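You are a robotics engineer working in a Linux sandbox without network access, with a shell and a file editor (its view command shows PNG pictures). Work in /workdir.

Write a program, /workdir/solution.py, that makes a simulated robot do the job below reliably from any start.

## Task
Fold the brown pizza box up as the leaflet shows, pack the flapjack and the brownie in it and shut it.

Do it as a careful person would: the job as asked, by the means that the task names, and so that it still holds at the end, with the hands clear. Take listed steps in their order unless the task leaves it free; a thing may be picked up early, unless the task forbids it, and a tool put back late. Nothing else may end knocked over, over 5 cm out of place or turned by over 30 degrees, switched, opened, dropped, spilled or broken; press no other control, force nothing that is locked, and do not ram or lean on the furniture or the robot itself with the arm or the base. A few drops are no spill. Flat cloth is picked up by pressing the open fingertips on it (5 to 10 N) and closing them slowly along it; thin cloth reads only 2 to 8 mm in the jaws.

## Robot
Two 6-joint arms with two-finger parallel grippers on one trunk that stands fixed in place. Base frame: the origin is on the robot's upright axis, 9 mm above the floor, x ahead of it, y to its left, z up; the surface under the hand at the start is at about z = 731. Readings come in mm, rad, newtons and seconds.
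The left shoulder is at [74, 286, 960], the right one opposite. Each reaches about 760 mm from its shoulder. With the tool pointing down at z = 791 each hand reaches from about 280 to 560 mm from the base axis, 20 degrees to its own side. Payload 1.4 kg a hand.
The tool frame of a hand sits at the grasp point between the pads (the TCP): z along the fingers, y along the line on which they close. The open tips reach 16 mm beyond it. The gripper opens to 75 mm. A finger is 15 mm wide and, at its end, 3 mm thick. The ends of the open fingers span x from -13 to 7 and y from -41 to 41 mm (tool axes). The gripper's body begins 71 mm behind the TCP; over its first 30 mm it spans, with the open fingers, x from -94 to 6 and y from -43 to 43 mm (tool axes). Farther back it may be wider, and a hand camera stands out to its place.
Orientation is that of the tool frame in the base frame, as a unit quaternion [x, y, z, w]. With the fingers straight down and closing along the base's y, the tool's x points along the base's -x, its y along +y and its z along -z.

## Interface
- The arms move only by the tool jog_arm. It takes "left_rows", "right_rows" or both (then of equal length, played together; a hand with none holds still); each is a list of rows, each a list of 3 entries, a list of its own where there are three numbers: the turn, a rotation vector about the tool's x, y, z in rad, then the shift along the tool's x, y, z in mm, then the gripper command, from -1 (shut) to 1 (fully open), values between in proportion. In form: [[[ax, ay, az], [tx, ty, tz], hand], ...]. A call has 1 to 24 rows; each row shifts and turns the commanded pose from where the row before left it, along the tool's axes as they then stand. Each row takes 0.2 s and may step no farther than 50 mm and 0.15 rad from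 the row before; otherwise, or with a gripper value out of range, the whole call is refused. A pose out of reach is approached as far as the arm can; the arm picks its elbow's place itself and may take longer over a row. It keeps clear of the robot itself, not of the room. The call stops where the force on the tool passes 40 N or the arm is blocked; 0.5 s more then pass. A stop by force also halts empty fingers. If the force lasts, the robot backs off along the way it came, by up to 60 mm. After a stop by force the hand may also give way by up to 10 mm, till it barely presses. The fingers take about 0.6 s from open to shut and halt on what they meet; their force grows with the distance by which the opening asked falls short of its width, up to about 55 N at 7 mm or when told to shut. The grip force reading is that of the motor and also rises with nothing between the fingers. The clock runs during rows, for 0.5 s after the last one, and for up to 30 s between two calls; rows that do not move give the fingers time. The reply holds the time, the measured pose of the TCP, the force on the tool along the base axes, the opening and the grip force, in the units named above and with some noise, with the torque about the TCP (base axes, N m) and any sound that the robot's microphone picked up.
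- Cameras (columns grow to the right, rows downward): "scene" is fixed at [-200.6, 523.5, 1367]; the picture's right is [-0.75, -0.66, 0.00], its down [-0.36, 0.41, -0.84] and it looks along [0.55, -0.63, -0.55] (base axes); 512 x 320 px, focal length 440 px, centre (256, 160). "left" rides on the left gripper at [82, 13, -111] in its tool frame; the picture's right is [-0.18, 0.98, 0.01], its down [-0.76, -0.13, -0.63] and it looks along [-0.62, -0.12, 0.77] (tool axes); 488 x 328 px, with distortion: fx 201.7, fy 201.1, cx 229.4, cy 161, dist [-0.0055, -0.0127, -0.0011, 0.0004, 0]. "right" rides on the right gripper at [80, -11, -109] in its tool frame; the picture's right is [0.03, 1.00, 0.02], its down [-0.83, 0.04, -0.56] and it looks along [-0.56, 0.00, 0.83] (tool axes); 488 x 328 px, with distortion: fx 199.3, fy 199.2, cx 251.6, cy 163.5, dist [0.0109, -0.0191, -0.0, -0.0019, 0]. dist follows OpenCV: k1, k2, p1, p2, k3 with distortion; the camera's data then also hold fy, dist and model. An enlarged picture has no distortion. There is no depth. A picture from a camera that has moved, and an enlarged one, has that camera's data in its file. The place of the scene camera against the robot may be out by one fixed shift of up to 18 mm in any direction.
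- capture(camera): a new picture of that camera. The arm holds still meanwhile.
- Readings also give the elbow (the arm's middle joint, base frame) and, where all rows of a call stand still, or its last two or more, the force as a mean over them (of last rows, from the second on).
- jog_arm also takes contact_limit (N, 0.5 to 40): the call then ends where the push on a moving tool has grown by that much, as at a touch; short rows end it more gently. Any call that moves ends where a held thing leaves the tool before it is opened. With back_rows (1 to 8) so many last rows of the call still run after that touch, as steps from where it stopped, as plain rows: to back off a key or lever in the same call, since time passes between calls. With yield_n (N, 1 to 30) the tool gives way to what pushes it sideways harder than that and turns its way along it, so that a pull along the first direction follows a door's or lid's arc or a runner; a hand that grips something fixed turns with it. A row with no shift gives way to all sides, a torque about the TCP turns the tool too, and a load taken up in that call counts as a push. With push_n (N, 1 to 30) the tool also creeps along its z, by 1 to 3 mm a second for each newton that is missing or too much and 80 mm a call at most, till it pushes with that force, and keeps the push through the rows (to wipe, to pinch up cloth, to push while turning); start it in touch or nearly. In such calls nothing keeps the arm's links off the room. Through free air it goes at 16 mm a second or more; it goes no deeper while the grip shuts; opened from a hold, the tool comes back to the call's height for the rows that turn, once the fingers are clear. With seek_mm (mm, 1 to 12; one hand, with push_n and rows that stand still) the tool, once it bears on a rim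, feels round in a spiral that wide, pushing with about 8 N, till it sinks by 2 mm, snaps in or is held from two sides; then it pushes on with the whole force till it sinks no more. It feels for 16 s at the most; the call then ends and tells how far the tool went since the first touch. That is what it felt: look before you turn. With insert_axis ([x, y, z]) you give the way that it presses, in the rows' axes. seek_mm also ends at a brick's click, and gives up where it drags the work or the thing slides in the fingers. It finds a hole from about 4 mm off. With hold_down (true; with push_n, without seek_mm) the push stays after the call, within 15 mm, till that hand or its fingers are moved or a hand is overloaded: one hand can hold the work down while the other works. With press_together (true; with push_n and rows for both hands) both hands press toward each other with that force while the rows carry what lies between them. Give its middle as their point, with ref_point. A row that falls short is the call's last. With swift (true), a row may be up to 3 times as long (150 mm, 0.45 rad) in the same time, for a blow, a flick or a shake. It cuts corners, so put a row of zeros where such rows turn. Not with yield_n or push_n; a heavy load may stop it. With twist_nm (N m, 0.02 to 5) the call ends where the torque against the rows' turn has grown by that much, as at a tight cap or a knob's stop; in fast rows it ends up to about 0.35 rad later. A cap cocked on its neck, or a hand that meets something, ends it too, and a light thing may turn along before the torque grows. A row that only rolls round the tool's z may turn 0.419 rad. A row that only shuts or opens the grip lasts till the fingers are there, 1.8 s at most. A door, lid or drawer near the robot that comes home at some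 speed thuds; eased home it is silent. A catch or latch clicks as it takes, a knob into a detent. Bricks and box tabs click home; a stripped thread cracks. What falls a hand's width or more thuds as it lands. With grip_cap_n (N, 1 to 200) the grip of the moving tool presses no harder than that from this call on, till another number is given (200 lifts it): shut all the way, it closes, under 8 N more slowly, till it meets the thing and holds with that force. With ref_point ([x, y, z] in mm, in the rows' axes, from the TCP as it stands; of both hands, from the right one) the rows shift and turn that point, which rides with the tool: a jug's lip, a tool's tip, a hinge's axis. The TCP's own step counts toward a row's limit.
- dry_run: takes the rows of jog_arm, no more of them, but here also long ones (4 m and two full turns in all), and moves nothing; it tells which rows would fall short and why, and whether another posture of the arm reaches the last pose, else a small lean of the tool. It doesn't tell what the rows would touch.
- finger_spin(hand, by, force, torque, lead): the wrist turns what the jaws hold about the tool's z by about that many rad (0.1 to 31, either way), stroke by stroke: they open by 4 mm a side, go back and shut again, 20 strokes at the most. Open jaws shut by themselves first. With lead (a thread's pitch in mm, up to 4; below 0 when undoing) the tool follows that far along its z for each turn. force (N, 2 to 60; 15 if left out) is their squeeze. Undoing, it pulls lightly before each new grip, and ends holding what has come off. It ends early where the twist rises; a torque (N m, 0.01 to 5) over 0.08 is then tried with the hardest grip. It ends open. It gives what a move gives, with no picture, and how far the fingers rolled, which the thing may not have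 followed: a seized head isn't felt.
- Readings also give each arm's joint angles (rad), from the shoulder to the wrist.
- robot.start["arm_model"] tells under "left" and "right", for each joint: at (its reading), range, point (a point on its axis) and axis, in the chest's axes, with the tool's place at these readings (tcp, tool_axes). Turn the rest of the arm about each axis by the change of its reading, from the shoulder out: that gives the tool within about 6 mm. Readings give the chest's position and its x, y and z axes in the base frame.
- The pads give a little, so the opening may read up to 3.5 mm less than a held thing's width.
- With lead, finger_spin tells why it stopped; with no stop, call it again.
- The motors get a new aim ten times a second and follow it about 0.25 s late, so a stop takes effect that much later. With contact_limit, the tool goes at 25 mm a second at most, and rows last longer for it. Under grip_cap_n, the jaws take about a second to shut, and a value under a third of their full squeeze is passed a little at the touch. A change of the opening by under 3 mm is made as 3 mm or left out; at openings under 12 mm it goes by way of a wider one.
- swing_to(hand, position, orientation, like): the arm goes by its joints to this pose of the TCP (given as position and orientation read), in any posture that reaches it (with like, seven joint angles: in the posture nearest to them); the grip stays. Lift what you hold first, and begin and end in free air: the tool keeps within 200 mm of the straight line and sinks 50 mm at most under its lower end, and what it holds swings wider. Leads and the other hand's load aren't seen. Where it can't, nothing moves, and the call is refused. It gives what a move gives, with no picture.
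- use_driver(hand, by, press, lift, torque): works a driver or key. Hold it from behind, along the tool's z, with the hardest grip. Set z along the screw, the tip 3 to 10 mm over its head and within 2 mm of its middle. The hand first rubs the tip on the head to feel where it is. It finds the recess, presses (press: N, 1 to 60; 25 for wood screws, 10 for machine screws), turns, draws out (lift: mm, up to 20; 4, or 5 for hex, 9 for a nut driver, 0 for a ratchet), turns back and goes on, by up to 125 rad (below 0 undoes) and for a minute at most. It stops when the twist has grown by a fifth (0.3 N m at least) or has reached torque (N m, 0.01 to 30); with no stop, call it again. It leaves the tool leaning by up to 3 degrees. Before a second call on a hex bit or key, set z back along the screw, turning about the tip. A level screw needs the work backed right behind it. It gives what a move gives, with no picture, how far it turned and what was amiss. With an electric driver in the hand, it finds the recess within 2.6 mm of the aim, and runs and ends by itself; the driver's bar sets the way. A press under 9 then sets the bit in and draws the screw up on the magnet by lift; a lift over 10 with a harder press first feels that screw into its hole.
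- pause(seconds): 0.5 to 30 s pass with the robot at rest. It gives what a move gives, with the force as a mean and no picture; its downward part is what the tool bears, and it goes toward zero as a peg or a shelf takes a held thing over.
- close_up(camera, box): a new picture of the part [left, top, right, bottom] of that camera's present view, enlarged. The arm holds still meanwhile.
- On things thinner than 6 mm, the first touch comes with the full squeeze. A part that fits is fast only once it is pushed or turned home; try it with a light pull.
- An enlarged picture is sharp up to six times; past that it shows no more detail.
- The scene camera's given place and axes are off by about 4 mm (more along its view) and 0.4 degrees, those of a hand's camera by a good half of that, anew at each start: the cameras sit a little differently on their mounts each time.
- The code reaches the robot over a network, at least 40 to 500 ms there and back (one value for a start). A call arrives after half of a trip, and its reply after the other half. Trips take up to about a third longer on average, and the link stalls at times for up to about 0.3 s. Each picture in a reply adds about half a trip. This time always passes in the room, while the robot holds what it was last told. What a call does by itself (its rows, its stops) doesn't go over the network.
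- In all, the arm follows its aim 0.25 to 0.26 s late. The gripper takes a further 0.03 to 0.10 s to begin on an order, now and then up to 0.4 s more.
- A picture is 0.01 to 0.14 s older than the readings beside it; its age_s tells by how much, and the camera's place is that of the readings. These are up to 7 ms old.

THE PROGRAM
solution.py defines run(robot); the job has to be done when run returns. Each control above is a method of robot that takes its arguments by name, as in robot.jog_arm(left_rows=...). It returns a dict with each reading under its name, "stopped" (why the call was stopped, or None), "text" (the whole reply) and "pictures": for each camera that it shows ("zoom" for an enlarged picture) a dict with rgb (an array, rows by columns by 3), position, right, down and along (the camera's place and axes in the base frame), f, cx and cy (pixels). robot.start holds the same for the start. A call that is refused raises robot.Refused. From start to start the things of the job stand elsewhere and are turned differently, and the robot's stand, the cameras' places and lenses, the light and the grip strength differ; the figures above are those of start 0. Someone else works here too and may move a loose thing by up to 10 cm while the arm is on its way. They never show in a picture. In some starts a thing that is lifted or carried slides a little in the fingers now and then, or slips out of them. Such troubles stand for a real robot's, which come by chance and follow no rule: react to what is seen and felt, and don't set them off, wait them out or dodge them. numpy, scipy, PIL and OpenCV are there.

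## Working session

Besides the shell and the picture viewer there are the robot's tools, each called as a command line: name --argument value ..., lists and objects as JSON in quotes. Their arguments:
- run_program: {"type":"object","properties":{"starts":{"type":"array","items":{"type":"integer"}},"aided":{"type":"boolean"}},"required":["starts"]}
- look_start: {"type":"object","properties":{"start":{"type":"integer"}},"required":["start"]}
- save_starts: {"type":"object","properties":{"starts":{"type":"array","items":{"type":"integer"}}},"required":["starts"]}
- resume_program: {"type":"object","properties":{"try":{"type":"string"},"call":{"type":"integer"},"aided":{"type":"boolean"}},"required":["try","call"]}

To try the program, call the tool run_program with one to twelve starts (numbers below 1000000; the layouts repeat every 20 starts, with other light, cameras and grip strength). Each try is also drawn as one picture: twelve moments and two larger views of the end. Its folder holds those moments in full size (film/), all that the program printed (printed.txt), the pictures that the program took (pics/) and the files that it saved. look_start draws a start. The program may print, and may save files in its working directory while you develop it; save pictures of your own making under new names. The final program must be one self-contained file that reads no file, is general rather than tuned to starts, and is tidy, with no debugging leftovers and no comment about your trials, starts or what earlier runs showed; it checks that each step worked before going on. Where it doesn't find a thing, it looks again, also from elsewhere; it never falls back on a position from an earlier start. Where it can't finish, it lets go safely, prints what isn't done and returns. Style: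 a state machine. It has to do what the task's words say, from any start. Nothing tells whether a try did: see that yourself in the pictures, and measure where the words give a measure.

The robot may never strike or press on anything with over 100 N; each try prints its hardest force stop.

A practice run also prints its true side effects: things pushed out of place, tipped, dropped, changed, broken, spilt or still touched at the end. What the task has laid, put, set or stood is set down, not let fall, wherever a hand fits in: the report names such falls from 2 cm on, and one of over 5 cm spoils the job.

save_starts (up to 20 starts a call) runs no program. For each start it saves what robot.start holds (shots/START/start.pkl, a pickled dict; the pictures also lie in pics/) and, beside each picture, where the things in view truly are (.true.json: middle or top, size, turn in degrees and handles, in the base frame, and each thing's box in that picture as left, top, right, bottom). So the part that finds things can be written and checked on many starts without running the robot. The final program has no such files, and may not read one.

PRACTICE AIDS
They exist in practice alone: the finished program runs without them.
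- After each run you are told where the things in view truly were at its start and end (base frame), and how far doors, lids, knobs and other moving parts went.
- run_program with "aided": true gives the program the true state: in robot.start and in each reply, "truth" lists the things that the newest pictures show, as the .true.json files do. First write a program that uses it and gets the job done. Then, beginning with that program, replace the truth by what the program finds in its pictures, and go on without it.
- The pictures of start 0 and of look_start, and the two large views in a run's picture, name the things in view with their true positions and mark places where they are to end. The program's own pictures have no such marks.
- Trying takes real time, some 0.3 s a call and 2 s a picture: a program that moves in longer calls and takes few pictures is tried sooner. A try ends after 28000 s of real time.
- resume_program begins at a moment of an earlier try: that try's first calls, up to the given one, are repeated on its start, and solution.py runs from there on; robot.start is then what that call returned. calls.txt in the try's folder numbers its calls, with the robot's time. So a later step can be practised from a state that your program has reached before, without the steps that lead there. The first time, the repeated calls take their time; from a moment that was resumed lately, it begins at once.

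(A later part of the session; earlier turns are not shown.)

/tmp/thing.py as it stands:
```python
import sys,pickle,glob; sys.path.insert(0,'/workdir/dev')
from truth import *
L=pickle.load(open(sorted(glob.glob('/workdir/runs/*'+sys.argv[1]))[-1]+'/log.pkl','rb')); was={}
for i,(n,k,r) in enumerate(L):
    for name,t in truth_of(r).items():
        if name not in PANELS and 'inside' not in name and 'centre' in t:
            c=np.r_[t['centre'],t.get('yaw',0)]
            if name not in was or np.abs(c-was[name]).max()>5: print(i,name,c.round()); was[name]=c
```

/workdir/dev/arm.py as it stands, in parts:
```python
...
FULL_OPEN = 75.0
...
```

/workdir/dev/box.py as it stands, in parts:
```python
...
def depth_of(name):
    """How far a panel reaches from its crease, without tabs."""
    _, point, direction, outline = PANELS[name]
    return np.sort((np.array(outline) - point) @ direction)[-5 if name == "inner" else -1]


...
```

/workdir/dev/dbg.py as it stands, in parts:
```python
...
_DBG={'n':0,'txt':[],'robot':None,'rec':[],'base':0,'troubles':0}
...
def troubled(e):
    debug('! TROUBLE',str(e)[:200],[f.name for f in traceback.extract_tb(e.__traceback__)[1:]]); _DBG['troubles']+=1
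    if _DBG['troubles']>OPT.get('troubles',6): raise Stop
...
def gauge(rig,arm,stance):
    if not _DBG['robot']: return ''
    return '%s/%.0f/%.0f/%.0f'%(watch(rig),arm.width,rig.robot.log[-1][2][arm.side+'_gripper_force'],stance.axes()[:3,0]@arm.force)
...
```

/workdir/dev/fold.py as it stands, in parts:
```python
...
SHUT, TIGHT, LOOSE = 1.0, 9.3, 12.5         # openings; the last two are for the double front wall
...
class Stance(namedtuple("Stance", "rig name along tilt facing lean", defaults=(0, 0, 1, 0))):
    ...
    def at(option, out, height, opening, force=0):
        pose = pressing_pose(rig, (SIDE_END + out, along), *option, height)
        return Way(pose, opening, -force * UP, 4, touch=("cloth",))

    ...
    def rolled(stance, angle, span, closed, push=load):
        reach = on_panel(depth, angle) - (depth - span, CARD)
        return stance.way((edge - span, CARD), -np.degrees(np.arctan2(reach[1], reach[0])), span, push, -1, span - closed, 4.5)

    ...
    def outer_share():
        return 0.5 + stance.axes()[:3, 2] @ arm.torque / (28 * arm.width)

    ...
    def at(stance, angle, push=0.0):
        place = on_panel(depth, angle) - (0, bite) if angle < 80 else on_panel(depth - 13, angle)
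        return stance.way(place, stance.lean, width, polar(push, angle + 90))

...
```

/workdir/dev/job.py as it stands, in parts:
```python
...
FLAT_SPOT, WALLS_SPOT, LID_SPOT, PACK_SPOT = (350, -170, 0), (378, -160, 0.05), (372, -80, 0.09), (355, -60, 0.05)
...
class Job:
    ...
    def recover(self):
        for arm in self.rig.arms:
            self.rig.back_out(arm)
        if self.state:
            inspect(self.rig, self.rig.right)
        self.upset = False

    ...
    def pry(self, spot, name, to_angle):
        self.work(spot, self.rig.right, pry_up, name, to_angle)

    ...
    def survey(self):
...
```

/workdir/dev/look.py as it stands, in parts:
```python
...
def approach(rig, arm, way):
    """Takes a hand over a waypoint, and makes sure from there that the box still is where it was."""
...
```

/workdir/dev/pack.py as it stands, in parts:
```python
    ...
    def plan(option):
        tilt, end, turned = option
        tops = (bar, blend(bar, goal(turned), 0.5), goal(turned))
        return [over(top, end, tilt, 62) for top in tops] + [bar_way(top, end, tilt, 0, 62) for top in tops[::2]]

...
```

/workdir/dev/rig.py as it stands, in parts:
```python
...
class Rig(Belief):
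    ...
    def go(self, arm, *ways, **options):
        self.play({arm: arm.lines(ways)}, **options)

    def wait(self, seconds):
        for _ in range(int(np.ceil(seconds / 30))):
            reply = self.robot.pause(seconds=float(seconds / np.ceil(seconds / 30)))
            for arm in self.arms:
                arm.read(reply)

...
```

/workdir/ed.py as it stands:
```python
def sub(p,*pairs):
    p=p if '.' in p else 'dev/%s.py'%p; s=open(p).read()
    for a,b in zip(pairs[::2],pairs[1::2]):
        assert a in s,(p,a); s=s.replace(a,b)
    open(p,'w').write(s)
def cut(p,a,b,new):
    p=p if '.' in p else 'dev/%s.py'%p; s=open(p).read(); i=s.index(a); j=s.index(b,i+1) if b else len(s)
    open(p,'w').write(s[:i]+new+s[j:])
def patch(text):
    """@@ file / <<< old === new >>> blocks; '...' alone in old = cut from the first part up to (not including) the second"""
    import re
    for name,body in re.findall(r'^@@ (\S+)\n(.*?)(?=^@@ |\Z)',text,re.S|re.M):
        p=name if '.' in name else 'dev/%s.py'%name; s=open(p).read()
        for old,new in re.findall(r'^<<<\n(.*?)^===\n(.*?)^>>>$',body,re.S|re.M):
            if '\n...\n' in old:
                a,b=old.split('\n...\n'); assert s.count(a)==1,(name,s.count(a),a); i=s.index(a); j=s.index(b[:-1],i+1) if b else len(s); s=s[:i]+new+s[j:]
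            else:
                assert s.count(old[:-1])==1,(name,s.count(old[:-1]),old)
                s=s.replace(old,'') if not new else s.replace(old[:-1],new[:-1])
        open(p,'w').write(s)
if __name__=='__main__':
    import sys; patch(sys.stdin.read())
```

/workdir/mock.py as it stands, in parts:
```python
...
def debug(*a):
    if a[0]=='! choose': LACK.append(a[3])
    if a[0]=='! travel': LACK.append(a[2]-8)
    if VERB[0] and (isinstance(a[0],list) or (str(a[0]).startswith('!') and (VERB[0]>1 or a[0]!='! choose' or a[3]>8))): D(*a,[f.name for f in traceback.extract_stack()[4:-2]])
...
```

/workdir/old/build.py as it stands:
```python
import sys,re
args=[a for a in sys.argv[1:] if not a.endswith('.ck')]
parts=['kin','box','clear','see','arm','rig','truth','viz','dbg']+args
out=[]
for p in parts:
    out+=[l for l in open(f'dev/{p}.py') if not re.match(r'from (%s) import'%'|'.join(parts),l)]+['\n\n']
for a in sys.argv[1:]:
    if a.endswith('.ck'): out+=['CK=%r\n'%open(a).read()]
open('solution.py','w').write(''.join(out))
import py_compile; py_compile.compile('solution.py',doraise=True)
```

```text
truly, at the end (base frame, mm): brown pizza box middle [368.0, -80.0, 744.0], turned -176.0 degrees; flapjack middle [284.0, 199.0, 762.0], turned 91.0 degrees; brown pizza box inside top [368.0, -82.0, 746.0], turned -176.0 degrees; brownie middle [367.0, 166.0, 762.0], turned 86.0 degrees; brown pizza box right back ear middle [314.0, -178.0, 768.0], turned to 77.5 degrees (shut 90.0, open 0.0); brown pizza box right lid wing middle [304.0, -315.0, 763.0], turned to 94.3 degrees (shut 90.0, open 0.0); brown pizza box back wall middle [376.0, -196.0, 744.0], turned to -0.0 degrees (shut 90.0, open 0.0); brown pizza box lid middle [384.0, -306.0, 744.0],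 turned to 0.0 degrees (shut 90.0, open 0.0); brown pizza box right side middle [281.0, -87.0, 768.0], turned to 89.0 degrees (shut 90.0, open 0.0); brown pizza box left back ear middle [433.0, -166.0, 767.0], turned to 84.2 degrees (shut 90.0, open 0.0); brown pizza box left lid wing middle [465.0, -303.0, 763.0], turned to 94.4 degrees (shut 90.0, open 0.0); brown pizza box lid flap middle [392.0, -411.0, 744.0], turned to 0.1 degrees (shut 90.0, open 0.0); brown pizza box left side middle [453.0, -74.0, 768.0], turned to 91.5 degrees (shut 90.0, open 0.0); brown pizza box right front ear middle [304.0, 4.0, 769.0], turned to 89.6 degrees (shut 90.0, open 0.0); brown pizza box wall top middle [361.0, 8.0, 792.0], turned to 86.9 degrees (shut 90.0, open 0.0); brown pizza box inner wall middle [361.0, 4.0, 769.0], turned to 92.3 degrees (shut 90.0, open 0.0)
truly, parts that move: brown pizza box inner wall turns from 90 (shut) to 0 (open) degrees: 0 at the start, 0 to 121.4 on the way, 92.3 at the end; brown pizza box wall top turns from 90 (shut) to 0 (open) degrees: -0 at the start, -0 to 88.5 on the way, 86.9 at the end; brown pizza box front wall turns from 90 (shut) to 0 (open) degrees: -0 at the start, -0.3 to 92.7 on the way, 89.4 at the end; brown pizza box left front ear turns from 90 (shut) to 0 (open) degrees: -0 at the start, -3.2 to 145.8 on the way, 89.6 at the end; brown pizza box right side turns from 90 (shut) to 0 (open) degrees: 0 at the start, 0 to 138.6 on the way, 89 at the end; brown pizza box left side turns from 90 (shut) to 0 (open) degrees: 0 at the start, 0 to 136 on the way, 91.5 at the end; brown pizza box right front ear turns from 90 (shut) to 0 (open) degrees: -0 at the start, -8.5 to 145.5 on the way, 89.6 at the end; brown pizza box back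 wall turns from 90 (shut) to 0 (open) degrees: -0 at the start, -3.6 to 0.2 on the way, -0 at the end

start 39: the program ran to its end; ended at 2346 s after 1691 calls; force stops 2, the hardest at 42 N; side effects: none; picture: runs/072_start39/film.png
truly, at the start (base frame, mm): brown pizza box middle [298.0, -139.0, 747.0], turned 141.0 degrees; flapjack middle [379.0, 190.0, 766.0], turned 98.0 degrees; brown pizza box inside top [297.0, -140.0, 749.0], turned 141.0 degrees; brownie middle [294.0, 164.0, 766.0], turned -88.0 degrees; tray bake board middle [337.0, 176.0, 751.0], turned -85.0 degrees; brown pizza box right side middle [212.0, -69.0, 747.0], turned to 0.0 degrees (shut 90.0, open 0.0); brown pizza box right front ear middle [287.0, 22.0, 747.0], turned to -0.0 degrees (shut 90.0, open 0.0); brown pizza box front wall middle [371.0, -49.0, 747.0], turned to -0.0 degrees (shut 90.0, open 0.0); brown pizza box right back ear middle [140.0, -159.0, 747.0], turned to 0.0 degrees (shut 90.0, open 0.0); brown pizza box wall top middle [389.0, -28.0, 747.0], turned to -0.0 degrees (shut 90.0, open 0.0); brown pizza box inner wall middle [406.0, -7.0, 747.0], turned to 0.0 degrees (shut 90.0, open 0.0); brown pizza box back wall middle [225.0, -229.0, 747.0], turned to -0.0 degrees (shut 90.0, open 0.0); brown pizza box left side middle [384.0, -209.0, 747.0], turned to -0.0 degrees (shut 90.0, open 0.0); brown pizza box left front ear middle [458.0, -117.0, 747.0], turned to -0.0 degrees (shut 90.0, open 0.0); brown pizza box left back ear middle [311.0, -298.0, 747.0], turned to 0.0 degrees (shut 90.0, open 0.0); brown pizza box lid middle [156.0, -314.0, 747.0], turned to -0.0 degrees (shut 90.0, open 0.0)
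truly, at the end (base frame, mm): brown pizza box middle [365.0, -32.0, 747.0], turned -171.0 degrees; brown pizza box inside top [365.0, -34.0, 749.0], turned -171.0 degrees; tray bake board middle [337.0, 176.0, 751.0], turned -85.0 degrees; box leaflet middle [622.0, -453.0, 878.0], turned -96.0 degrees; brown pizza box right back ear middle [320.0, -129.0, 772.0], turned to 89.6 degrees (shut 90.0, open 0.0); brown pizza box back wall middle [380.0, -123.0, 771.0], turned to 89.9 degrees (shut 90.0, open 0.0); brown pizza box wall top middle [351.0, 55.0, 796.0], turned to 80.0 degrees (shut 90.0, open 0.0); brown pizza box front wall middle [351.0, 58.0, 771.0], turned to 89.5 degrees (shut 90.0, open 0.0); brown pizza box inner wall middle [352.0, 51.0, 773.0], turned to 99.0 degrees (shut 90.0, open 0.0); brown pizza box lid flap middle [352.0, 48.0, 769.0], turned to 88.0 degrees (shut 90.0, open 0.0); brown pizza box lid middle [366.0, -37.0, 792.0], turned to 92.3 degrees (shut 90.0, open 0.0); brown pizza box right lid wing middle [287.0, -48.0, 773.0], turned to 98.2 degrees (shut 90.0, open 0.0); brown pizza box right side middle [280.0, -46.0, 771.0], turned to 89.4 degrees (shut 90.0, open 0.0); brown pizza box left lid wing middle [445.0, -22.0, 773.0], turned to 96.3 degrees (shut 90.0, open 0.0); brown pizza box left side middle [451.0, -19.0, 771.0], turned to 89.4 degrees (shut 90.0, open 0.0)
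truly, parts that move: brown pizza box right side turns from 90 (shut) to 0 (open) degrees: 0 at the start, -0.1 to 142.5 on the way, 89.4 at the end; brown pizza box right front ear turns from 90 (shut) to 0 (open) degrees: -0 at the start, -18.1 to 144.5 on the way, 89.6 at the end; brown pizza box front wall turns from 90 (shut) to 0 (open) degrees: -0 at the start, -2.4 to 90.5 on the way, 89.5 at the end; brown pizza box right back ear turns from 90 (shut) to 0 (open) degrees: 0 at the start, -18.1 to 141.9 on the way, 89.6 at the end; brown pizza box wall top turns from 90 (shut) to 0 (open) degrees: -0 at the start, -0 to 85.5 on the way, 80 at the end; brown pizza box inner wall turns from 90 (shut) to 0 (open) degrees: 0 at the start, 0 to 124.2 on the way, 99 at the end; brown pizza box back wall turns from 90 (shut) to 0 (open) degrees: -0 at the start, -0.3 to 90.5 on the way, 89.9 at the end; brown pizza box left side turns from 90 (shut) to 0 (open) degrees: -0 at the start, -0 to 138.7 on the way, 89.4 at the end
While trying to fold up the front wall: a move was cut short: stopped in row 10 (right hand): the force on the tool passed its limit at 42 N (the readings are from after the stop); the commanded pose is now the measured one
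While trying to roll in the inner wall and lock its tabs: a move was cut short: stopped in row 3 (left hand): the force on the tool passed its limit at 40 N (the readings are from after the stop); the commanded pose is now the measured one
The box is folded, packed and shut.

start 67: the program ran to its end; ended at 1946 s after 1055 calls; force stops 0; side effects: apple tee was pushed out of place; bake box left side is still touched; picture: runs/072_start67/film.png
truly, at the start (base frame, mm): brown pizza box middle [353.0, -199.0, 741.0], turned 154.0 degrees; flapjack middle [320.0, 155.0, 759.0], turned 88.0 degrees; brown pizza box inside top [352.0, -200.0, 743.0], turned 154.0 degrees; brownie middle [398.0, 92.0, 759.0], turned -120.0 degrees; tray bake board middle [370.0, 126.0, 744.0], turned -104.0 degrees; brown pizza box back wall middle [302.0, -303.0, 741.0], turned to 0.1 degrees (shut 90.0, open 0.0); brown pizza box right side middle [253.0, -151.0, 741.0], turned to -0.0 degrees (shut 90.0, open 0.0); brown pizza box left side middle [452.0, -247.0, 741.0], turned to 0.0 degrees (shut 90.0, open 0.0); brown pizza box front wall middle [403.0, -94.0, 742.0], turned to -0.1 degrees (shut 90.0, open 0.0); brown pizza box right back ear middle [203.0, -254.0, 741.0], turned to 0.1 degrees (shut 90.0, open 0.0); brown pizza box right front ear middle [304.0, -45.0, 742.0], turned to -0.0 degrees (shut 90.0, open 0.0); brown pizza box left back ear middle [402.0, -350.0, 741.0], turned to -0.0 degrees (shut 90.0, open 0.0); brown pizza box wall top middle [415.0, -70.0, 742.0], turned to -0.0 degrees (shut 90.0, open 0.0); brown pizza box inner wall middle [427.0, -46.0, 742.0], turned to -0.0 degrees (shut 90.0, open 0.0); brown pizza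 box left front ear middle [503.0, -141.0, 742.0], turned to 1.4 degrees (shut 90.0, open 0.0); brown pizza box lid middle [254.0, -402.0, 741.0], turned to 0.2 degrees (shut 90.0, open 0.0)
truly, at the end (base frame, mm): brown pizza box middle [343.0, -100.0, 741.0], turned -178.0 degrees; flapjack middle [320.0, 155.0, 759.0], turned 88.0 degrees; brown pizza box inside top [343.0, -102.0, 742.0], turned -178.0 degrees; brownie middle [398.0, 92.0, 759.0], turned -120.0 degrees; brown pizza box left side middle [429.0, -97.0, 765.0], turned to 91.6 degrees (shut 90.0, open 0.0); brown pizza box left back ear middle [405.0, -189.0, 764.0], turned to 82.9 degrees (shut 90.0, open 0.0); yellow t-shirt middle [539.0, -135.0, 762.0], its own corners (two of the hem, then the upper outer ends) [[461.0, -215.0, 741.0], [553.0, -162.0, 741.0], [659.0, -207.0, 740.0], [454.0, -77.0, 740.0]], the middle of its top edge [638.0, -117.0, 746.0], 24% lying open; brown pizza box inner wall middle [340.0, -15.0, 765.0], turned to 91.8 degrees (shut 90.0, open 0.0); brown pizza box wall top middle [340.0, -12.0, 789.0], turned to 87.3 degrees (shut 90.0, open 0.0); brown pizza box back wall middle [347.0, -216.0, 741.0], turned to 0.0 degrees (shut 90.0, open 0.0); brown pizza box front wall middle [340.0, -8.0, 765.0], turned to 89.4 degrees (shut 90.0, open 0.0); brown pizza box right back ear middle [286.0, -193.0, 765.0], turned to 83.6 degrees (shut 90.0, open 0.0); brown pizza box right side middle [256.0, -103.0, 765.0], turned to 89.2 degrees (shut 90.0, open 0.0); brown pizza box right front ear middle [282.0, -14.0, 765.0], turned to 89.6 degrees (shut 90.0, open 0.0); brown pizza box left lid wing middle [451.0, -326.0, 746.0], turned to 18.1 degrees (shut 90.0, open 0.0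); brown pizza box lid middle [351.0, -326.0, 741.0], turned to -0.0 degrees (shut 90.0, open 0.0)
truly, parts that move: brown pizza box back wall turns from 90 (shut) to 0 (open) degrees: 0.1 at the start, -8.2 to 0.2 on the way, 0 at the end; brown pizza box right side turns from 90 (shut) to 0 (open) degrees: -0 at the start, -0 to 139.1 on the way, 89.2 at the end; brown pizza box left side turns from 90 (shut) to 0 (open) degrees: 0 at the start, 0 to 136.7 on the way, 91.6 at the end; brown pizza box front wall turns from 90 (shut) to 0 (open) degrees: -0.1 at the start, -1.5 to 93.4 on the way, 89.4 at the end; brown pizza box right back ear turns from 90 (shut) to 0 (open) degrees: 0.1 at the start, -9.6 to 149.7 on the way, 83.6 at the end; brown pizza box right front ear turns from 90 (shut) to 0 (open) degrees: -0 at the start, -9.6 to 143.6 on the way, 89.6 at the end; brown pizza box left back ear turns from 90 (shut) to 0 (open) degrees: -0 at the start, -4.6 to 144.6 on the way, 82.9 at the end; brown pizza box wall top turns from 90 (shut) to 0 (open) degrees: -0 at the start, -3.3 to 88.6 on the way, 87.3 at the end

start 87: the program ran to its end; ended at 2385 s after 1704 calls; force stops 0; side effects: none; picture: runs/072_start87/film.png
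truly, at the start (base frame, mm): brown pizza box middle [353.0, -199.0, 741.0], turned 154.0 degrees; flapjack middle [320.0, 155.0, 759.0], turned 88.0 degrees; brown pizza box inside top [352.0, -200.0, 743.0], turned 154.0 degrees; brownie middle [398.0, 92.0, 759.0], turned -120.0 degrees; tray bake board middle [370.0, 127.0, 744.0], turned -104.0 degrees; brown pizza box right front ear middle [304.0, -45.0, 742.0], turned to -0.0 degrees (shut 90.0, open 0.0); brown pizza box right side middle [253.0, -150.0, 741.0], turned to -0.0 degrees (shut 90.0, open 0.0); brown pizza box inner wall middle [427.0, -45.0, 742.0], turned to -0.0 degrees (shut 90.0, open 0.0); brown pizza box front wall middle [403.0, -94.0, 742.0], turned to -0.1 degrees (shut 90.0, open 0.0); brown pizza box wall top middle [415.0, -70.0, 742.0], turned to -0.0 degrees (shut 90.0, open 0.0); brown pizza box right back ear middle [203.0, -254.0, 741.0], turned to 0.1 degrees (shut 90.0, open 0.0); brown pizza box back wall middle [302.0, -303.0, 741.0], turned to 0.1 degrees (shut 90.0, open 0.0); brown pizza box left side middle [452.0, -247.0, 741.0], turned to 0.0 degrees (shut 90.0, open 0.0); brown pizza box left front ear middle [503.0, -141.0, 742.0], turned to 1.4 degrees (shut 90.0, open 0.0); brown pizza box left back ear middle [402.0, -350.0, 741.0], turned to -0.0 degrees (shut 90.0, open 0.0); brown pizza box right lid wing middle [162.0, -361.0, 741.0], turned to 0.0 degrees (shut 90.0, open 0.0)
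truly, at the end (base frame, mm): brown pizza box middle [366.0, -87.0, 741.0], turned 179.0 degrees; brown pizza box inside top [366.0, -88.0, 742.0], turned 179.0 degrees; brown pizza box back wall middle [364.0, -179.0, 765.0], turned to 87.5 degrees (shut 90.0, open 0.0); brown pizza box right back ear middle [305.0, -174.0, 765.0], turned to 89.4 degrees (shut 90.0, open 0.0); box leaflet middle [586.0, -541.0, 872.0], turned -87.0 degrees; brown pizza box lid middle [366.0, -94.0, 785.0], turned to 94.6 degrees (shut 90.0, open 0.0); tray bake board middle [370.0, 129.0, 744.0], turned -103.0 degrees; brown pizza box right lid wing middle [286.0, -90.0, 767.0], turned to 96.7 degrees (shut 90.0, open 0.0); brown pizza box right side middle [279.0, -85.0, 765.0], turned to 89.6 degrees (shut 90.0, open 0.0); brown pizza box left lid wing middle [446.0, -93.0, 767.0], turned to 96.4 degrees (shut 90.0, open 0.0); brown pizza box left side middle [453.0, -88.0, 765.0], turned to 89.6 degrees (shut 90.0, open 0.0); yellow t-shirt middle [602.0, -161.0, 767.0], its own corners (two of the hem, then the upper outer ends) [[504.0, -127.0, 740.0], [597.0, -167.0, 740.0], [650.0, -269.0, 740.0], [562.0, -73.0, 740.0]], the middle of its top edge [694.0, -196.0, 745.0], 23% lying open; brown pizza box wall top middle [368.0, 2.0, 789.0], turned to 85.7 degrees (shut 90.0, open 0.0); brown pizza box lid flap middle [368.0, -6.0, 762.0], turned to 85.1 degrees (shut 90.0, open 0.0); brown pizza box front wall middle [368.0, 5.0, 765.0], turned to 89.4 degrees (shut 90.0, open 0.0); brown pizza box inner wall middle [368.0, -2.0, 765.0], turned to 93.5 degrees (shut 90.0, open 0.0)
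truly, parts that move: brown pizza box right front ear turns from 90 (shut) to 0 (open) degrees: -0 at the start, -20.9 to 144.6 on the way, 89.6 at the end; brown pizza box right side turns from 90 (shut) to 0 (open) degrees: -0 at the start, -0 to 143.5 on the way, 89.6 at the end; brown pizza box inner wall turns from 90 (shut) to 0 (open) degrees: -0 at the start, -0.1 to 121.7 on the way, 93.5 at the end; brown pizza box front wall turns from 90 (shut) to 0 (open) degrees: -0.1 at the start, -0.4 to 93 on the way, 89.4 at the end; brown pizza box wall top turns from 90 (shut) to 0 (open) degrees: -0 at the start, -0.1 to 86.4 on the way, 85.7 at the end; brown pizza box right back ear turns from 90 (shut) to 0 (open) degrees: 0.1 at the start, -20.9 to 156.3 on the way, 89.4 at the end; brown pizza box back wall turns from 90 (shut) to 0 (open) degrees: 0.1 at the start, -7.6 to 90.5 on the way, 87.5 at the end; brown pizza box left side turns from 90 (shut) to 0 (open) degrees: 0 at the start, 0 to 137.5 on the way, 89.6 at the end
The box is folded, packed and shut.

start 59: the program ran to its end; ended at 2074 s after 1428 calls; force stops 0; side effects: none; picture: runs/072_start59/film.png
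truly, at the start (base frame, mm): brown pizza box middle [298.0, -139.0, 747.0], turned 141.0 degrees; flapjack middle [379.0, 190.0, 766.0], turned 98.0 degrees; brown pizza box inside top [297.0, -140.0, 749.0], turned 141.0 degrees; brownie middle [294.0, 164.0, 766.0], turned -88.0 degrees; tray bake board middle [337.0, 176.0, 751.0], turned -85.0 degrees; brown pizza box front wall middle [371.0, -49.0, 747.0], turned to -0.0 degrees (shut 90.0, open 0.0); brown pizza box wall top middle [389.0, -27.0, 747.0], turned to -0.0 degrees (shut 90.0, open 0.0); brown pizza box right side middle [212.0, -69.0, 747.0], turned to 0.0 degrees (shut 90.0, open 0.0); brown pizza box right front ear middle [287.0, 22.0, 747.0], turned to -0.0 degrees (shut 90.0, open 0.0); brown pizza box inner wall middle [406.0, -7.0, 747.0], turned to 0.0 degrees (shut 90.0, open 0.0); brown pizza box left side middle [384.0, -208.0, 747.0], turned to -0.0 degrees (shut 90.0, open 0.0); brown pizza box left front ear middle [458.0, -117.0, 747.0], turned to -0.0 degrees (shut 90.0, open 0.0); brown pizza box back wall middle [225.0, -229.0, 747.0], turned to -0.0 degrees (shut 90.0, open 0.0); brown pizza box right back ear middle [140.0, -158.0, 747.0], turned to 0.0 degrees (shut 90.0, open 0.0); brown pizza box left back ear middle [312.0, -298.0, 747.0], turned to 0.0 degrees (shut 90.0, open 0.0); brown pizza box lid middle [156.0, -314.0, 747.0], turned to -0.0 degrees (shut 90.0, open 0.0)
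truly, at the end (base frame, mm): brown pizza box middle [363.0, -34.0, 747.0], turned -171.0 degrees; brown pizza box inside top [363.0, -36.0, 749.0], turned -171.0 degrees; tray bake board middle [337.0, 176.0, 751.0], turned -85.0 degrees; brown pizza box right back ear middle [318.0, -131.0, 771.0], turned to 89.4 degrees (shut 90.0, open 0.0); box leaflet middle [624.0, -452.0, 878.0], turned -96.0 degrees; brown pizza box back wall middle [378.0, -126.0, 771.0], turned to 87.6 degrees (shut 90.0, open 0.0); brown pizza box wall top middle [349.0, 53.0, 796.0], turned to 87.2 degrees (shut 90.0, open 0.0); brown pizza box front wall middle [349.0, 57.0, 771.0], turned to 89.4 degrees (shut 90.0, open 0.0); brown pizza box inner wall middle [350.0, 50.0, 772.0], turned to 92.0 degrees (shut 90.0, open 0.0); brown pizza box lid middle [364.0, -41.0, 792.0], turned to 94.6 degrees (shut 90.0, open 0.0); brown pizza box lid flap middle [351.0, 45.0, 769.0], turned to 85.1 degrees (shut 90.0, open 0.0); brown pizza box right lid wing middle [285.0, -51.0, 773.0], turned to 97.4 degrees (shut 90.0, open 0.0); brown pizza box right side middle [277.0, -48.0, 771.0], turned to 89.6 degrees (shut 90.0, open 0.0); brown pizza box left side middle [449.0, -21.0, 771.0], turned to 89.6 degrees (shut 90.0, open 0.0)
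truly, parts that move: brown pizza box front wall turns from 90 (shut) to 0 (open) degrees: -0 at the start, -0.9 to 90.7 on the way, 89.4 at the end; brown pizza box wall top turns from 90 (shut) to 0 (open) degrees: -0 at the start, -3.3 to 89 on the way, 87.2 at the end; brown pizza box right side turns from 90 (shut) to 0 (open) degrees: 0 at the start, 0 to 143.4 on the way, 89.6 at the end; brown pizza box right front ear turns from 90 (shut) to 0 (open) degrees: -0 at the start, -20.7 to 144.1 on the way, 89.6 at the end; brown pizza box inner wall turns from 90 (shut) to 0 (open) degrees: 0 at the start, 0 to 124.8 on the way, 92 at the end; brown pizza box left side turns from 90 (shut) to 0 (open) degrees: -0 at the start, -0 to 138.7 on the way, 89.6 at the end; brown pizza box left front ear turns from 90 (shut) to 0 (open) degrees: -0 at the start, -8.8 to 145.5 on the way, 89.6 at the end; brown pizza box back wall turns from 90 (shut) to 0 (open) degrees: -0 at the start, -6.4 to 90.5 on the way, 87.6 at the end
The box is folded, packed and shut.

start 41: the program ran to its end; ended at 2421 s after 1672 calls; force stops 1, the hardest at 40 N; side effects: none; picture: runs/072_start41/film.png
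truly, at the start (base frame, mm): brown pizza box middle [350.0, -151.0, 739.0], turned -157.0 degrees; flapjack middle [328.0, 160.0, 757.0], turned 92.0 degrees; brown pizza box inside top [350.0, -153.0, 740.0], turned -157.0 degrees; brownie middle [411.0, 185.0, 757.0], turned -68.0 degrees; tray bake board middle [363.0, 171.0, 742.0], turned -95.0 degrees; brown pizza box back wall middle [395.0, -258.0, 739.0], turned to -0.0 degrees (shut 90.0, open 0.0); brown pizza box right side middle [248.0, -194.0, 739.0], turned to 0.0 degrees (shut 90.0, open 0.0); brown pizza box inner wall middle [283.0, 6.0, 739.0], turned to 0.0 degrees (shut 90.0, open 0.0); brown pizza box right back ear middle [293.0, -300.0, 739.0], turned to 0.0 degrees (shut 90.0, open 0.0); brown pizza box wall top middle [294.0, -19.0, 739.0], turned to -0.0 degrees (shut 90.0, open 0.0); brown pizza box left front ear middle [405.0, 0.0, 739.0], turned to -0.0 degrees (shut 90.0, open 0.0); brown pizza box left side middle [452.0, -108.0, 739.0], turned to 0.0 degrees (shut 90.0, open 0.0); brown pizza box front wall middle [304.0, -44.0, 739.0], turned to -0.0 degrees (shut 90.0, open 0.0); brown pizza box left back ear middle [496.0, -214.0, 739.0], turned to 0.0 degrees (shut 90.0, open 0.0); brown pizza box right front ear middle [202.0, -86.0, 739.0], turned to -0.0 degrees (shut 90.0, open 0.0); brown pizza box lid middle [438.0, -359.0, 739.0], turned to 0.0 degrees (shut 90.0, open 0.0)
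truly, at the end (base frame, mm): brown pizza box middle [373.0, -78.0, 739.0], turned -177.0 degrees; brown pizza box inside top [374.0, -79.0, 740.0], turned -177.0 degrees; brown pizza box right back ear middle [319.0, -170.0, 763.0], turned to 89.5 degrees (shut 90.0, open 0.0); brown pizza box back wall middle [379.0, -170.0, 763.0], turned to 88.8 degrees (shut 90.0, open 0.0); tray bake board middle [363.0, 171.0, 742.0], turned -95.0 degrees; brown pizza box lid middle [374.0, -84.0, 784.0], turned to 93.4 degrees (shut 90.0, open 0.0); brown pizza box right lid wing middle [293.0, -86.0, 765.0], turned to 92.5 degrees (shut 90.0, open 0.0); brown pizza box right side middle [287.0, -83.0, 763.0], turned to 89.5 degrees (shut 90.0, open 0.0); brown pizza box left lid wing middle [454.0, -76.0, 765.0], turned to 93.9 degrees (shut 90.0, open 0.0); brown pizza box left side middle [460.0, -73.0, 763.0], turned to 89.5 degrees (shut 90.0, open 0.0); brown pizza box wall top middle [368.0, 11.0, 787.0], turned to 87.1 degrees (shut 90.0, open 0.0); brown pizza box front wall middle [368.0, 14.0, 763.0], turned to 89.4 degrees (shut 90.0, open 0.0); box leaflet middle [725.0, -442.0, 870.0], turned -96.0 degrees; brown pizza box inner wall middle [368.0, 7.0, 764.0], turned to 92.1 degrees (shut 90.0, open 0.0); brown pizza box lid flap middle [369.0, 3.0, 761.0], turned to 86.6 degrees (shut 90.0, open 0.0)
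truly, parts that move: brown pizza box back wall turns from 90 (shut) to 0 (open) degrees: -0 at the start, -0.5 to 90.5 on the way, 88.8 at the end; brown pizza box right side turns from 90 (shut) to 0 (open) degrees: 0 at the start, 0 to 137.3 on the way, 89.5 at the end; brown pizza box inner wall turns from 90 (shut) to 0 (open) degrees: 0 at the start, -0.1 to 124.8 on the way, 92.1 at the end; brown pizza box right back ear turns from 90 (shut) to 0 (open) degrees: 0 at the start, -5.7 to 142.7 on the way, 89.5 at the end; brown pizza box wall top turns from 90 (shut) to 0 (open) degrees: -0 at the start, -0 to 88.8 on the way, 87.1 at the end; brown pizza box left front ear turns from 90 (shut) to 0 (open) degrees: -0 at the start, -0.3 to 148.8 on the way, 89.6 at the end; brown pizza box left side turns from 90 (shut) to 0 (open) degrees: 0 at the start, 0 to 134.1 on the way, 89.5 at the end; brown pizza box front wall turns from 90 (shut) to 0 (open) degrees: -0 at the start, -0.2 to 91.4 on the way, 89.4 at the end
While trying to fold up the front wall: a move was cut short: stopped in row 4 (right hand): the force on the tool passed its limit at 40 N (the readings are from after the stop); the commanded pose is now the measured one
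The box is folded, packed and shut.

start 20: the program ran to its end; ended at 2107 s after 1487 calls; force stops 0; side effects: none; picture: runs/072_start20/film.png
truly, at the start (base frame, mm): brown pizza box middle [324.0, -229.0, 733.0], turned 166.0 degrees; flapjack middle [310.0, 154.0, 752.0], turned 110.0 degrees; brown pizza box inside top [324.0, -231.0, 734.0], turned 166.0 degrees; brownie middle [377.0, 212.0, 752.0], turned -80.0 degrees; brown pizza box front wall middle [352.0, -117.0, 733.0], turned to -0.0 degrees (shut 90.0, open 0.0); brown pizza box wall top middle [359.0, -90.0, 733.0], turned to -0.0 degrees (shut 90.0, open 0.0); brown pizza box left side middle [432.0, -256.0, 733.0], turned to 0.0 degrees (shut 90.0, open 0.0); brown pizza box left front ear middle [460.0, -142.0, 733.0], turned to -0.0 degrees (shut 90.0, open 0.0); brown pizza box right side middle [217.0, -203.0, 733.0], turned to 0.0 degrees (shut 90.0, open 0.0); brown pizza box inner wall middle [365.0, -64.0, 733.0], turned to 0.0 degrees (shut 90.0, open 0.0); brown pizza box right front ear middle [245.0, -89.0, 733.0], turned to -0.0 degrees (shut 90.0, open 0.0); brown pizza box back wall middle [297.0, -342.0, 733.0], turned to -0.0 degrees (shut 90.0, open 0.0); brown pizza box left back ear middle [404.0, -368.0, 733.0], turned to 0.0 degrees (shut 90.0, open 0.0); brown pizza box right back ear middle [190.0, -315.0, 733.0], turned to 0.0 degrees (shut 90.0, open 0.0); yellow t-shirt middle [589.0, -100.0, 763.0], its own corners (two of the hem, then the upper outer ends) [[510.0, -98.0, 733.0], [582.0, -95.0, 733.0], [630.0, -202.0, 732.0], [541.0, -19.0, 732.0]], the middle of its top edge [671.0, -129.0, 736.0], 21% lying open; tray bake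 board middle [329.0, 182.0, 737.0], turned -68.0 degrees
truly, at the end (base frame, mm): brown pizza box middle [369.0, -65.0, 733.0], turned -178.0 degrees; brown pizza box inside top [369.0, -67.0, 734.0], turned -178.0 degrees; tray bake board middle [329.0, 182.0, 737.0], turned -68.0 degrees; brown pizza box back wall middle [372.0, -158.0, 757.0], turned to 87.5 degrees (shut 90.0, open 0.0); brown pizza box right back ear middle [312.0, -155.0, 757.0], turned to 89.6 degrees (shut 90.0, open 0.0); box leaflet middle [594.0, -485.0, 864.0], turned -97.0 degrees; brown pizza box lid middle [369.0, -72.0, 777.0], turned to 94.7 degrees (shut 90.0, open 0.0); brown pizza box right lid wing middle [289.0, -72.0, 759.0], turned to 93.5 degrees (shut 90.0, open 0.0); brown pizza box right side middle [283.0, -68.0, 757.0], turned to 89.6 degrees (shut 90.0, open 0.0); brown pizza box wall top middle [367.0, 23.0, 781.0], turned to 80.6 degrees (shut 90.0, open 0.0); brown pizza box left side middle [456.0, -63.0, 757.0], turned to 89.6 degrees (shut 90.0, open 0.0); brown pizza box front wall middle [367.0, 26.0, 757.0], turned to 89.5 degrees (shut 90.0, open 0.0); brown pizza box inner wall middle [367.0, 19.0, 758.0], turned to 98.4 degrees (shut 90.0, open 0.0); brown pizza box lid flap middle [367.0, 15.0, 754.0], turned to 85.1 degrees (shut 90.0, open 0.0); yellow t-shirt middle [589.0, -100.0, 763.0], its own corners (two of the hem, then the upper outer ends) [[510.0, -98.0, 733.0], [582.0, -95.0, 733.0], [630.0, -202.0, 732.0], [541.0, -19.0, 732.0]], the middle of its top edge [671.0, -129.0, 736.0], 21% lying open
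truly, parts that move: brown pizza box front wall turns from 90 (shut) to 0 (open) degrees: -0 at the start, -0.1 to 92.3 on the way, 89.5 at the end; brown pizza box wall top turns from 90 (shut) to 0 (open) degrees: -0 at the start, -0 to 87.4 on the way, 80.6 at the end; brown pizza box left side turns from 90 (shut) to 0 (open) degrees: 0 at the start, 0 to 135.3 on the way, 89.6 at the end; brown pizza box left front ear turns from 90 (shut) to 0 (open) degrees: -0 at the start, -2 to 144 on the way, 89.6 at the end; brown pizza box right side turns from 90 (shut) to 0 (open) degrees: 0 at the start, 0 to 139.6 on the way, 89.6 at the end; brown pizza box inner wall turns from 90 (shut) to 0 (open) degrees: 0 at the start, 0 to 122.5 on the way, 98.4 at the end; brown pizza box right front ear turns from 90 (shut) to 0 (open) degrees: -0 at the start, -10.6 to 144.9 on the way, 89.9 at the end; brown pizza box back wall turns from 90 (shut) to 0 (open) degrees: -0 at the start, -0.2 to 90.5 on the way, 87.5 at the end
The box is folded, packed and shut.
```

```bash
cd /workdir && cat > /tmp/ps.py <<'E'
import glob,re,collections,sys
for d in sorted(glob.glob('/workdir/runs/%s_*'%sys.argv[1])):
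    o=[];last=None
    for l in open(d+'/debug.txt'):
        if '] pry ' in l and '|' in l:
            a,b=l.split('|'); nm=l.split()[2]
            A=re.findall(r'(-?\d+)/(\d+)/(\d+)/(-?\d+)',a); B=re.findall(r'(-?\d+)/(\d+)/(\d+)/(-?\d+)',b)
            if nm!=last: o.append('\n     '*(len(o)>99)+nm); last=nm
            o.append('%s:%s>%s'%(l.split()[-3],len(B)-1,l.split()[-1].replace('-0','0')))
    print(d[-2:],' '.join(o))
E
python3 /tmp/ps.py 072; grep "] pry " runs/072_start22/debug.txt | tail -9 | cut -c7-140; grep -h "short\|show" runs/072_*/debug.txt | sed 's/^[^ ]* //' | tr '\n' ' '; for s in 67 87; do grep -E "cloth|pulled" runs/072_start$s/debug.txt | cut -c1-150; done; python3 /tmp/thing.py 072_start67 | grep shirt | tr '\n' ' '
```

```text
20 side+ 14:4>11 side- 14:4>18 inner 14:4>9 14:4>15 wing+ 14:4>18 wing- 14:4>18 flap 14:4>18
22 side+ 14:3>4 17:0>4 20:4>4 14:4>13 side- 14:0>1 17:0>1 20:3>2 17:4>4 14:0>5 17:0>6 20:3>7 17:4>14 inner 14:4>13 wing+ 14:4>14 wing- 14:3>0 17:3>0 20:3>0 17:3>0 14:3>0 17:2>0 20:3>0 17:2>0 14:2>0 17:3>0 20:3>0 17:2>0 14:2>0 17:3>0 20:3>0 17:2>0 14:3>0 17:3>0 20:3>0 17:3>0 14:3>0 17:3>0 20:3>0 17:3>0 14:2>0 17:2>0 20:2>0 17:2>0 14:3>0 17:2>0 20:3>0 17:2>0 14:3>0 17:3>0 20:3>0 17:3>0 14:3>0 17:3>0 20:3>0 17:3>0 14:3>1 17:0>0 20:3>0 17:0>0 14:3>1 17:3>1 20:3>1 17:3>1 14:3>1 17:3>1 20:3>5 17:4>18
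25 side+ 14:0>0 17:4>12 side- 14:0>1 17:3>5 20:0>4 17:0>5 14:4>14 inner 14:4>14 wing+ 14:3>0 17:3>0 20:3>0 17:0>0 14:3>0 17:3>0 20:3>0 14:3>1 17:4>13 wing- 14:3>0 17:3>0 20:3>0 17:3>0 14:3>0 17:3>0 20:3>0 17:3>0 14:2>0 17:3>0 20:2>0 17:3>0 14:2>0 17:2>0 20:3>0 17:2>0 14:3>0 17:2>0 20:2>0 17:2>0 14:3>0 17:3>0 20:3>1 17:3>5 14:4>17 flap 14:4>14
39 side+ 14:4>10 side- 14:0>0 17:0>0 20:0>0 17:0>0 14:4>13 inner 14:4>6 wing+ 14:4>15 wing- 14:4>19 flap 14:4>16
41 side+ 14:0>0 17:4>11 side- 14:0>0 17:0>0 20:4>13 inner 14:4>10 wing+ 14:3>0 17:4>14 wing- 14:3>0 17:4>17 flap 14:4>15
42 side+ 14:4>6 side- 14:4>13 inner 14:4>6 14:4>15 wing+ 14:4>12 wing- 14:3>0 17:3>0 20:3>0 17:2>0 14:2>0 17:2>0 20:2>0 17:2>0 14:3>0 17:2>0 20:3>0 17:0>0 14:3>0 17:2>0 20:2>0 17:0>0 14:3>0 17:4>12 flap 14:4>14
59 side+ 14:4>17 side- 14:4>18 inner 14:4>12 14:4>21 wing+ 14:4>18 wing- 14:4>19 flap 14:4>18
67 side+ 14:4>11 side- 14:4>19 inner 14:4>16 wing+ 14:4>18
87 side+ 14:4>12 side- 14:4>18 inner 14:4>11 wing+ 14:4>18 wing- 14:4>19 flap 14:4>18
 pry wing- 0.94 -0/63/3/-1 0.76 1.05 -0/62/0/-7 | -0/37/2/-3 0.73 cap 17 rest -0
 pry wing- 0.46 0/63/12/1 0.24 0.76 0.83 0/61/0/-6 | 0/46/8/-2 0.40 7/44/11/2 12/44/9/4 1/36/0/3 cap 14 rest 1
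 pry wing- 0.71 1/66/8/1 0.42 0.81 1/64/0/-5 | 1/52/8/-1 0.45 7/50/11/3 13/50/11/3 1/42/0/3 cap 17 rest 1
 pry wing- 0.65 1/70/7/0 0.42 0.65 0.66 0.79 1/68/1/-6 | 1/52/9/-1 0.40 7/50/11/3 13/45/11/4 1/40/0/4 cap 20 rest 1
 pry wing- 0.71 1/67/9/-0 0.41 0.77 0.79 1/65/0/-5 | 1/50/9/-0 0.31 8/49/11/4 13/47/11/4 1/37/0/2 cap 17 rest 1
 pry wing- 0.81 1/67/9/-1 0.43 0.94 1/65/0/-7 | 1/53/9/-3 0.38 8/52/12/2 14/52/11/2 1/41/0/1 cap 14 rest 1
 pry wing- 0.74 0/68/10/-1 0.40 0.94 0/66/0/-7 | 1/53/10/-1 0.28 9/52/9/2 14/51/11/3 1/41/0/0 cap 17 rest 1
 pry wing- 0.16 1/73/9/1 0.33 0.73 0.73 0.95 1/71/0/-7 | 1/57/8/-2 0.38 9/56/12/2 16/52/12/1 21/47/11/3 cap 20 rest 5
 pry wing- 0.70 7/70/10/1 0.40 0.88 7/68/0/-5 | 7/59/10/-2 0.37 16/57/12/2 22/56/12/2 29/55/10/3 44/43/6/4 cap 17 rest 18
short -1.6 show [0.26, 0.27] ! TROUBLE a move was cut short: stopped in row 9 (right hand): the force on the tool passed its limit at 47 N (the readings are from after the stop); the commanded pose is now the measured one ['lid_edges', '<genexpr>', 'stands', 'pry', 'work', 'pry_up', 'go', 'play', 'send'] short 0.2 show [0.25, 0.22] ! TROUBLE a move was cut short: stopped in row 10 (right hand): the force on the tool passed its limit at 42 N (the readings are from after the stop); the commanded pose is now the measured one ['front_wall', 'pry', 'work', 'pry_up', 'go', 'play', 'send'] ! TROUBLE a move was cut short: stopped in row 3 (left hand): the force on the tool passed its limit at 40 N (the readings are from after the stop); the commanded pose is now the measured one ['inner_wall', 'work', 'roll_and_lock', 'go', 'play', 'send'] short -1.4 show [0.25, 0.21] ! TROUBLE a move was cut short: stopped in row 4 (right hand): the force on the tool passed its limit at 40 N (the readings are from after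 the stop); the commanded pose is now the measured one ['front_wall', 'pry', 'work', 'pry_up', 'go', 'play', 'send'] short -0.2 show [0.21, 0.21] short -0.3 show [0.23, 0.22] short -1.1 show [0.35, 0.19] short -2.1 short -1.8 show [0.23, 0.24] [120] cloth on 16 [104.] [134.]
[135] cloth  box [-9.  3. -0.] tilt 0 tip [148.8 133.4   3.9] err [ 2.4 14.4  2.8] F [-1. -1.  9.] w 11.6
[147] pulled  box [-8.  3. -0.] tilt 0 tip [176.8 121.6   6.3] err [-13.6   2.6  -0.7] F [ 8. 10.  0.] w 11.3
[166] cloth on 0 [] []
[139] cloth on 13 [110.] [134.]
[154] cloth  box [-7.  3.  0.] tilt 0 tip [149.4 132.3   1.8] err [ 3.1 10.2  0.8] F [-1. -1. 10.] w 9.3
[158] pulled  box [-7.  3.  0.] tilt 0 tip [187.6 122.8   9.3] err [-2.7  0.7  2.2] F [-0.  1.  3.] w 9.2
[177] cloth on 0 [] []
7 yellow t-shirt [ 589. -150.  771.    0.] 119 yellow t-shirt [ 582. -148.  771.    0.] 131 yellow t-shirt [ 581. -146.  765.    0.] 137 yellow t-shirt [ 596. -162.  766.    0.] 149 yellow t-shirt [ 608. -158.  765.    0.] 263 yellow t-shirt [ 562. -142.  764.    0.] 553 yellow t-shirt [ 542. -130.  765.    0.] 744 yellow t-shirt [ 540. -136.  766.    0.] 748 yellow t-shirt [ 541. -143.  766.    0.] 868 yellow t-shirt [ 538. -136.  764.    0.] 
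```

```bash
cd /workdir && export OMP_NUM_THREADS=1 && python3 ed.py <<'E'
@@ fold
<<<
    arm, depth, load = rig.right, depth_of(name), (-0.5, -28)
    edge = depth + 6
===
    arm, depth = rig.right, depth_of(name)
    edge, dig = depth + 6, 1.0
>>>
<<<
closed, push=load):
===
closed, push=(0, -28)):
>>>
<<<
    for lean, squeeze in ((2.4, 14), (3.0, 17), (1.8, 20), (2.4, 17)):
...
        approach(rig, arm, plan(stance)[0])
===
    for lean, load, dwell in ((2.4, (-0.5, -28), 0), (3.0, (-3.5, -28), 0), (1.8, (-2, -32), 0), (2.4, (-2, -28), 30)):
        load, dwell = _DBG['tries'].pop(0) if _DBG.get('tries') else (load, dwell)  #DEV
>>>
<<<
        for more in (0.7, 1.2, 1.7):
===
        for more in dig * np.array([0.7, 1.2, 1.7]):
>>>
<<<
            if outer_share() > 0.78:
===
            if outer_share() > 0.4 + 0.4 * dig:
>>>
<<<
                rig.go(arm, rolled(stance, angle, span, closed), grip_cap_n=squeeze if angle > 10 else 13)
===
                rig.go(arm, rolled(stance, angle, span, closed, load), grip_cap_n=13 - load[0] / 2)
                if angle == 15 and dwell:
                    log += [gauge(rig, arm, stance)]  #DEV
                    rig.wait(dwell)
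>>>
<<<
"cap", squeeze,
===
"cap", '%g,%g,%g' % (*load, dwell),
>>>
<<<
if caught > 62 else depth + 6
===
if caught > 62 else depth + 6
        dig = 1.0 if span > depth + 6 else dig if span > depth + 1 else 0.6 * dig
>>>
<<<
        return [at(option, 8, 0, FULL_OPEN, 7), at(option, 52, 6, SHUT), at(option, 52, 100, FULL_OPEN)]
===
        return [at(option, 8, 0, FULL_OPEN, 7), at(option, 62, 6, SHUT), at(option, 62, 100, FULL_OPEN)]
>>>
<<<
at(option, 52, 6, 0))
===
at(option, 62, 6, 0))
>>>
<<<
at(option, 52, 6, FULL_OPEN), rest=4)
===
at(option, 62, 6, FULL_OPEN), rest=4)
>>>
E
cat > /tmp/do.txt <<'E'
job.survey(); job.state=2; rig=job.rig
A,B,C,D,F=((-.5,-28),0),((-3.5,-28),0),((-6,-28),0),((-2,-33),0),((-2,-28),40)
for name in ('wing-','wing+','flap','side-','side+'):
    _DBG['tries']=[A,A,B,B,D,D,C,C,F,F,B,D] if name=='wing-' else [A,B,D,C,F,B,D,C]
    for k in range(5):
        if rig.angles[name]<9 and _DBG['tries']:
            try: job.pry(LID_SPOT if 'side' not in name else WALLS_SPOT,name,42)
            except Trouble as e: troubled(e); job.recover()
raise Stop
E
python3 build.py troubles=12 wall=1700 "do=$(cat /tmp/do.txt)" && timeout 200 python3 mock.py 2 | tail -1
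```

```text
2 ok 1507.6000000000001 s
```

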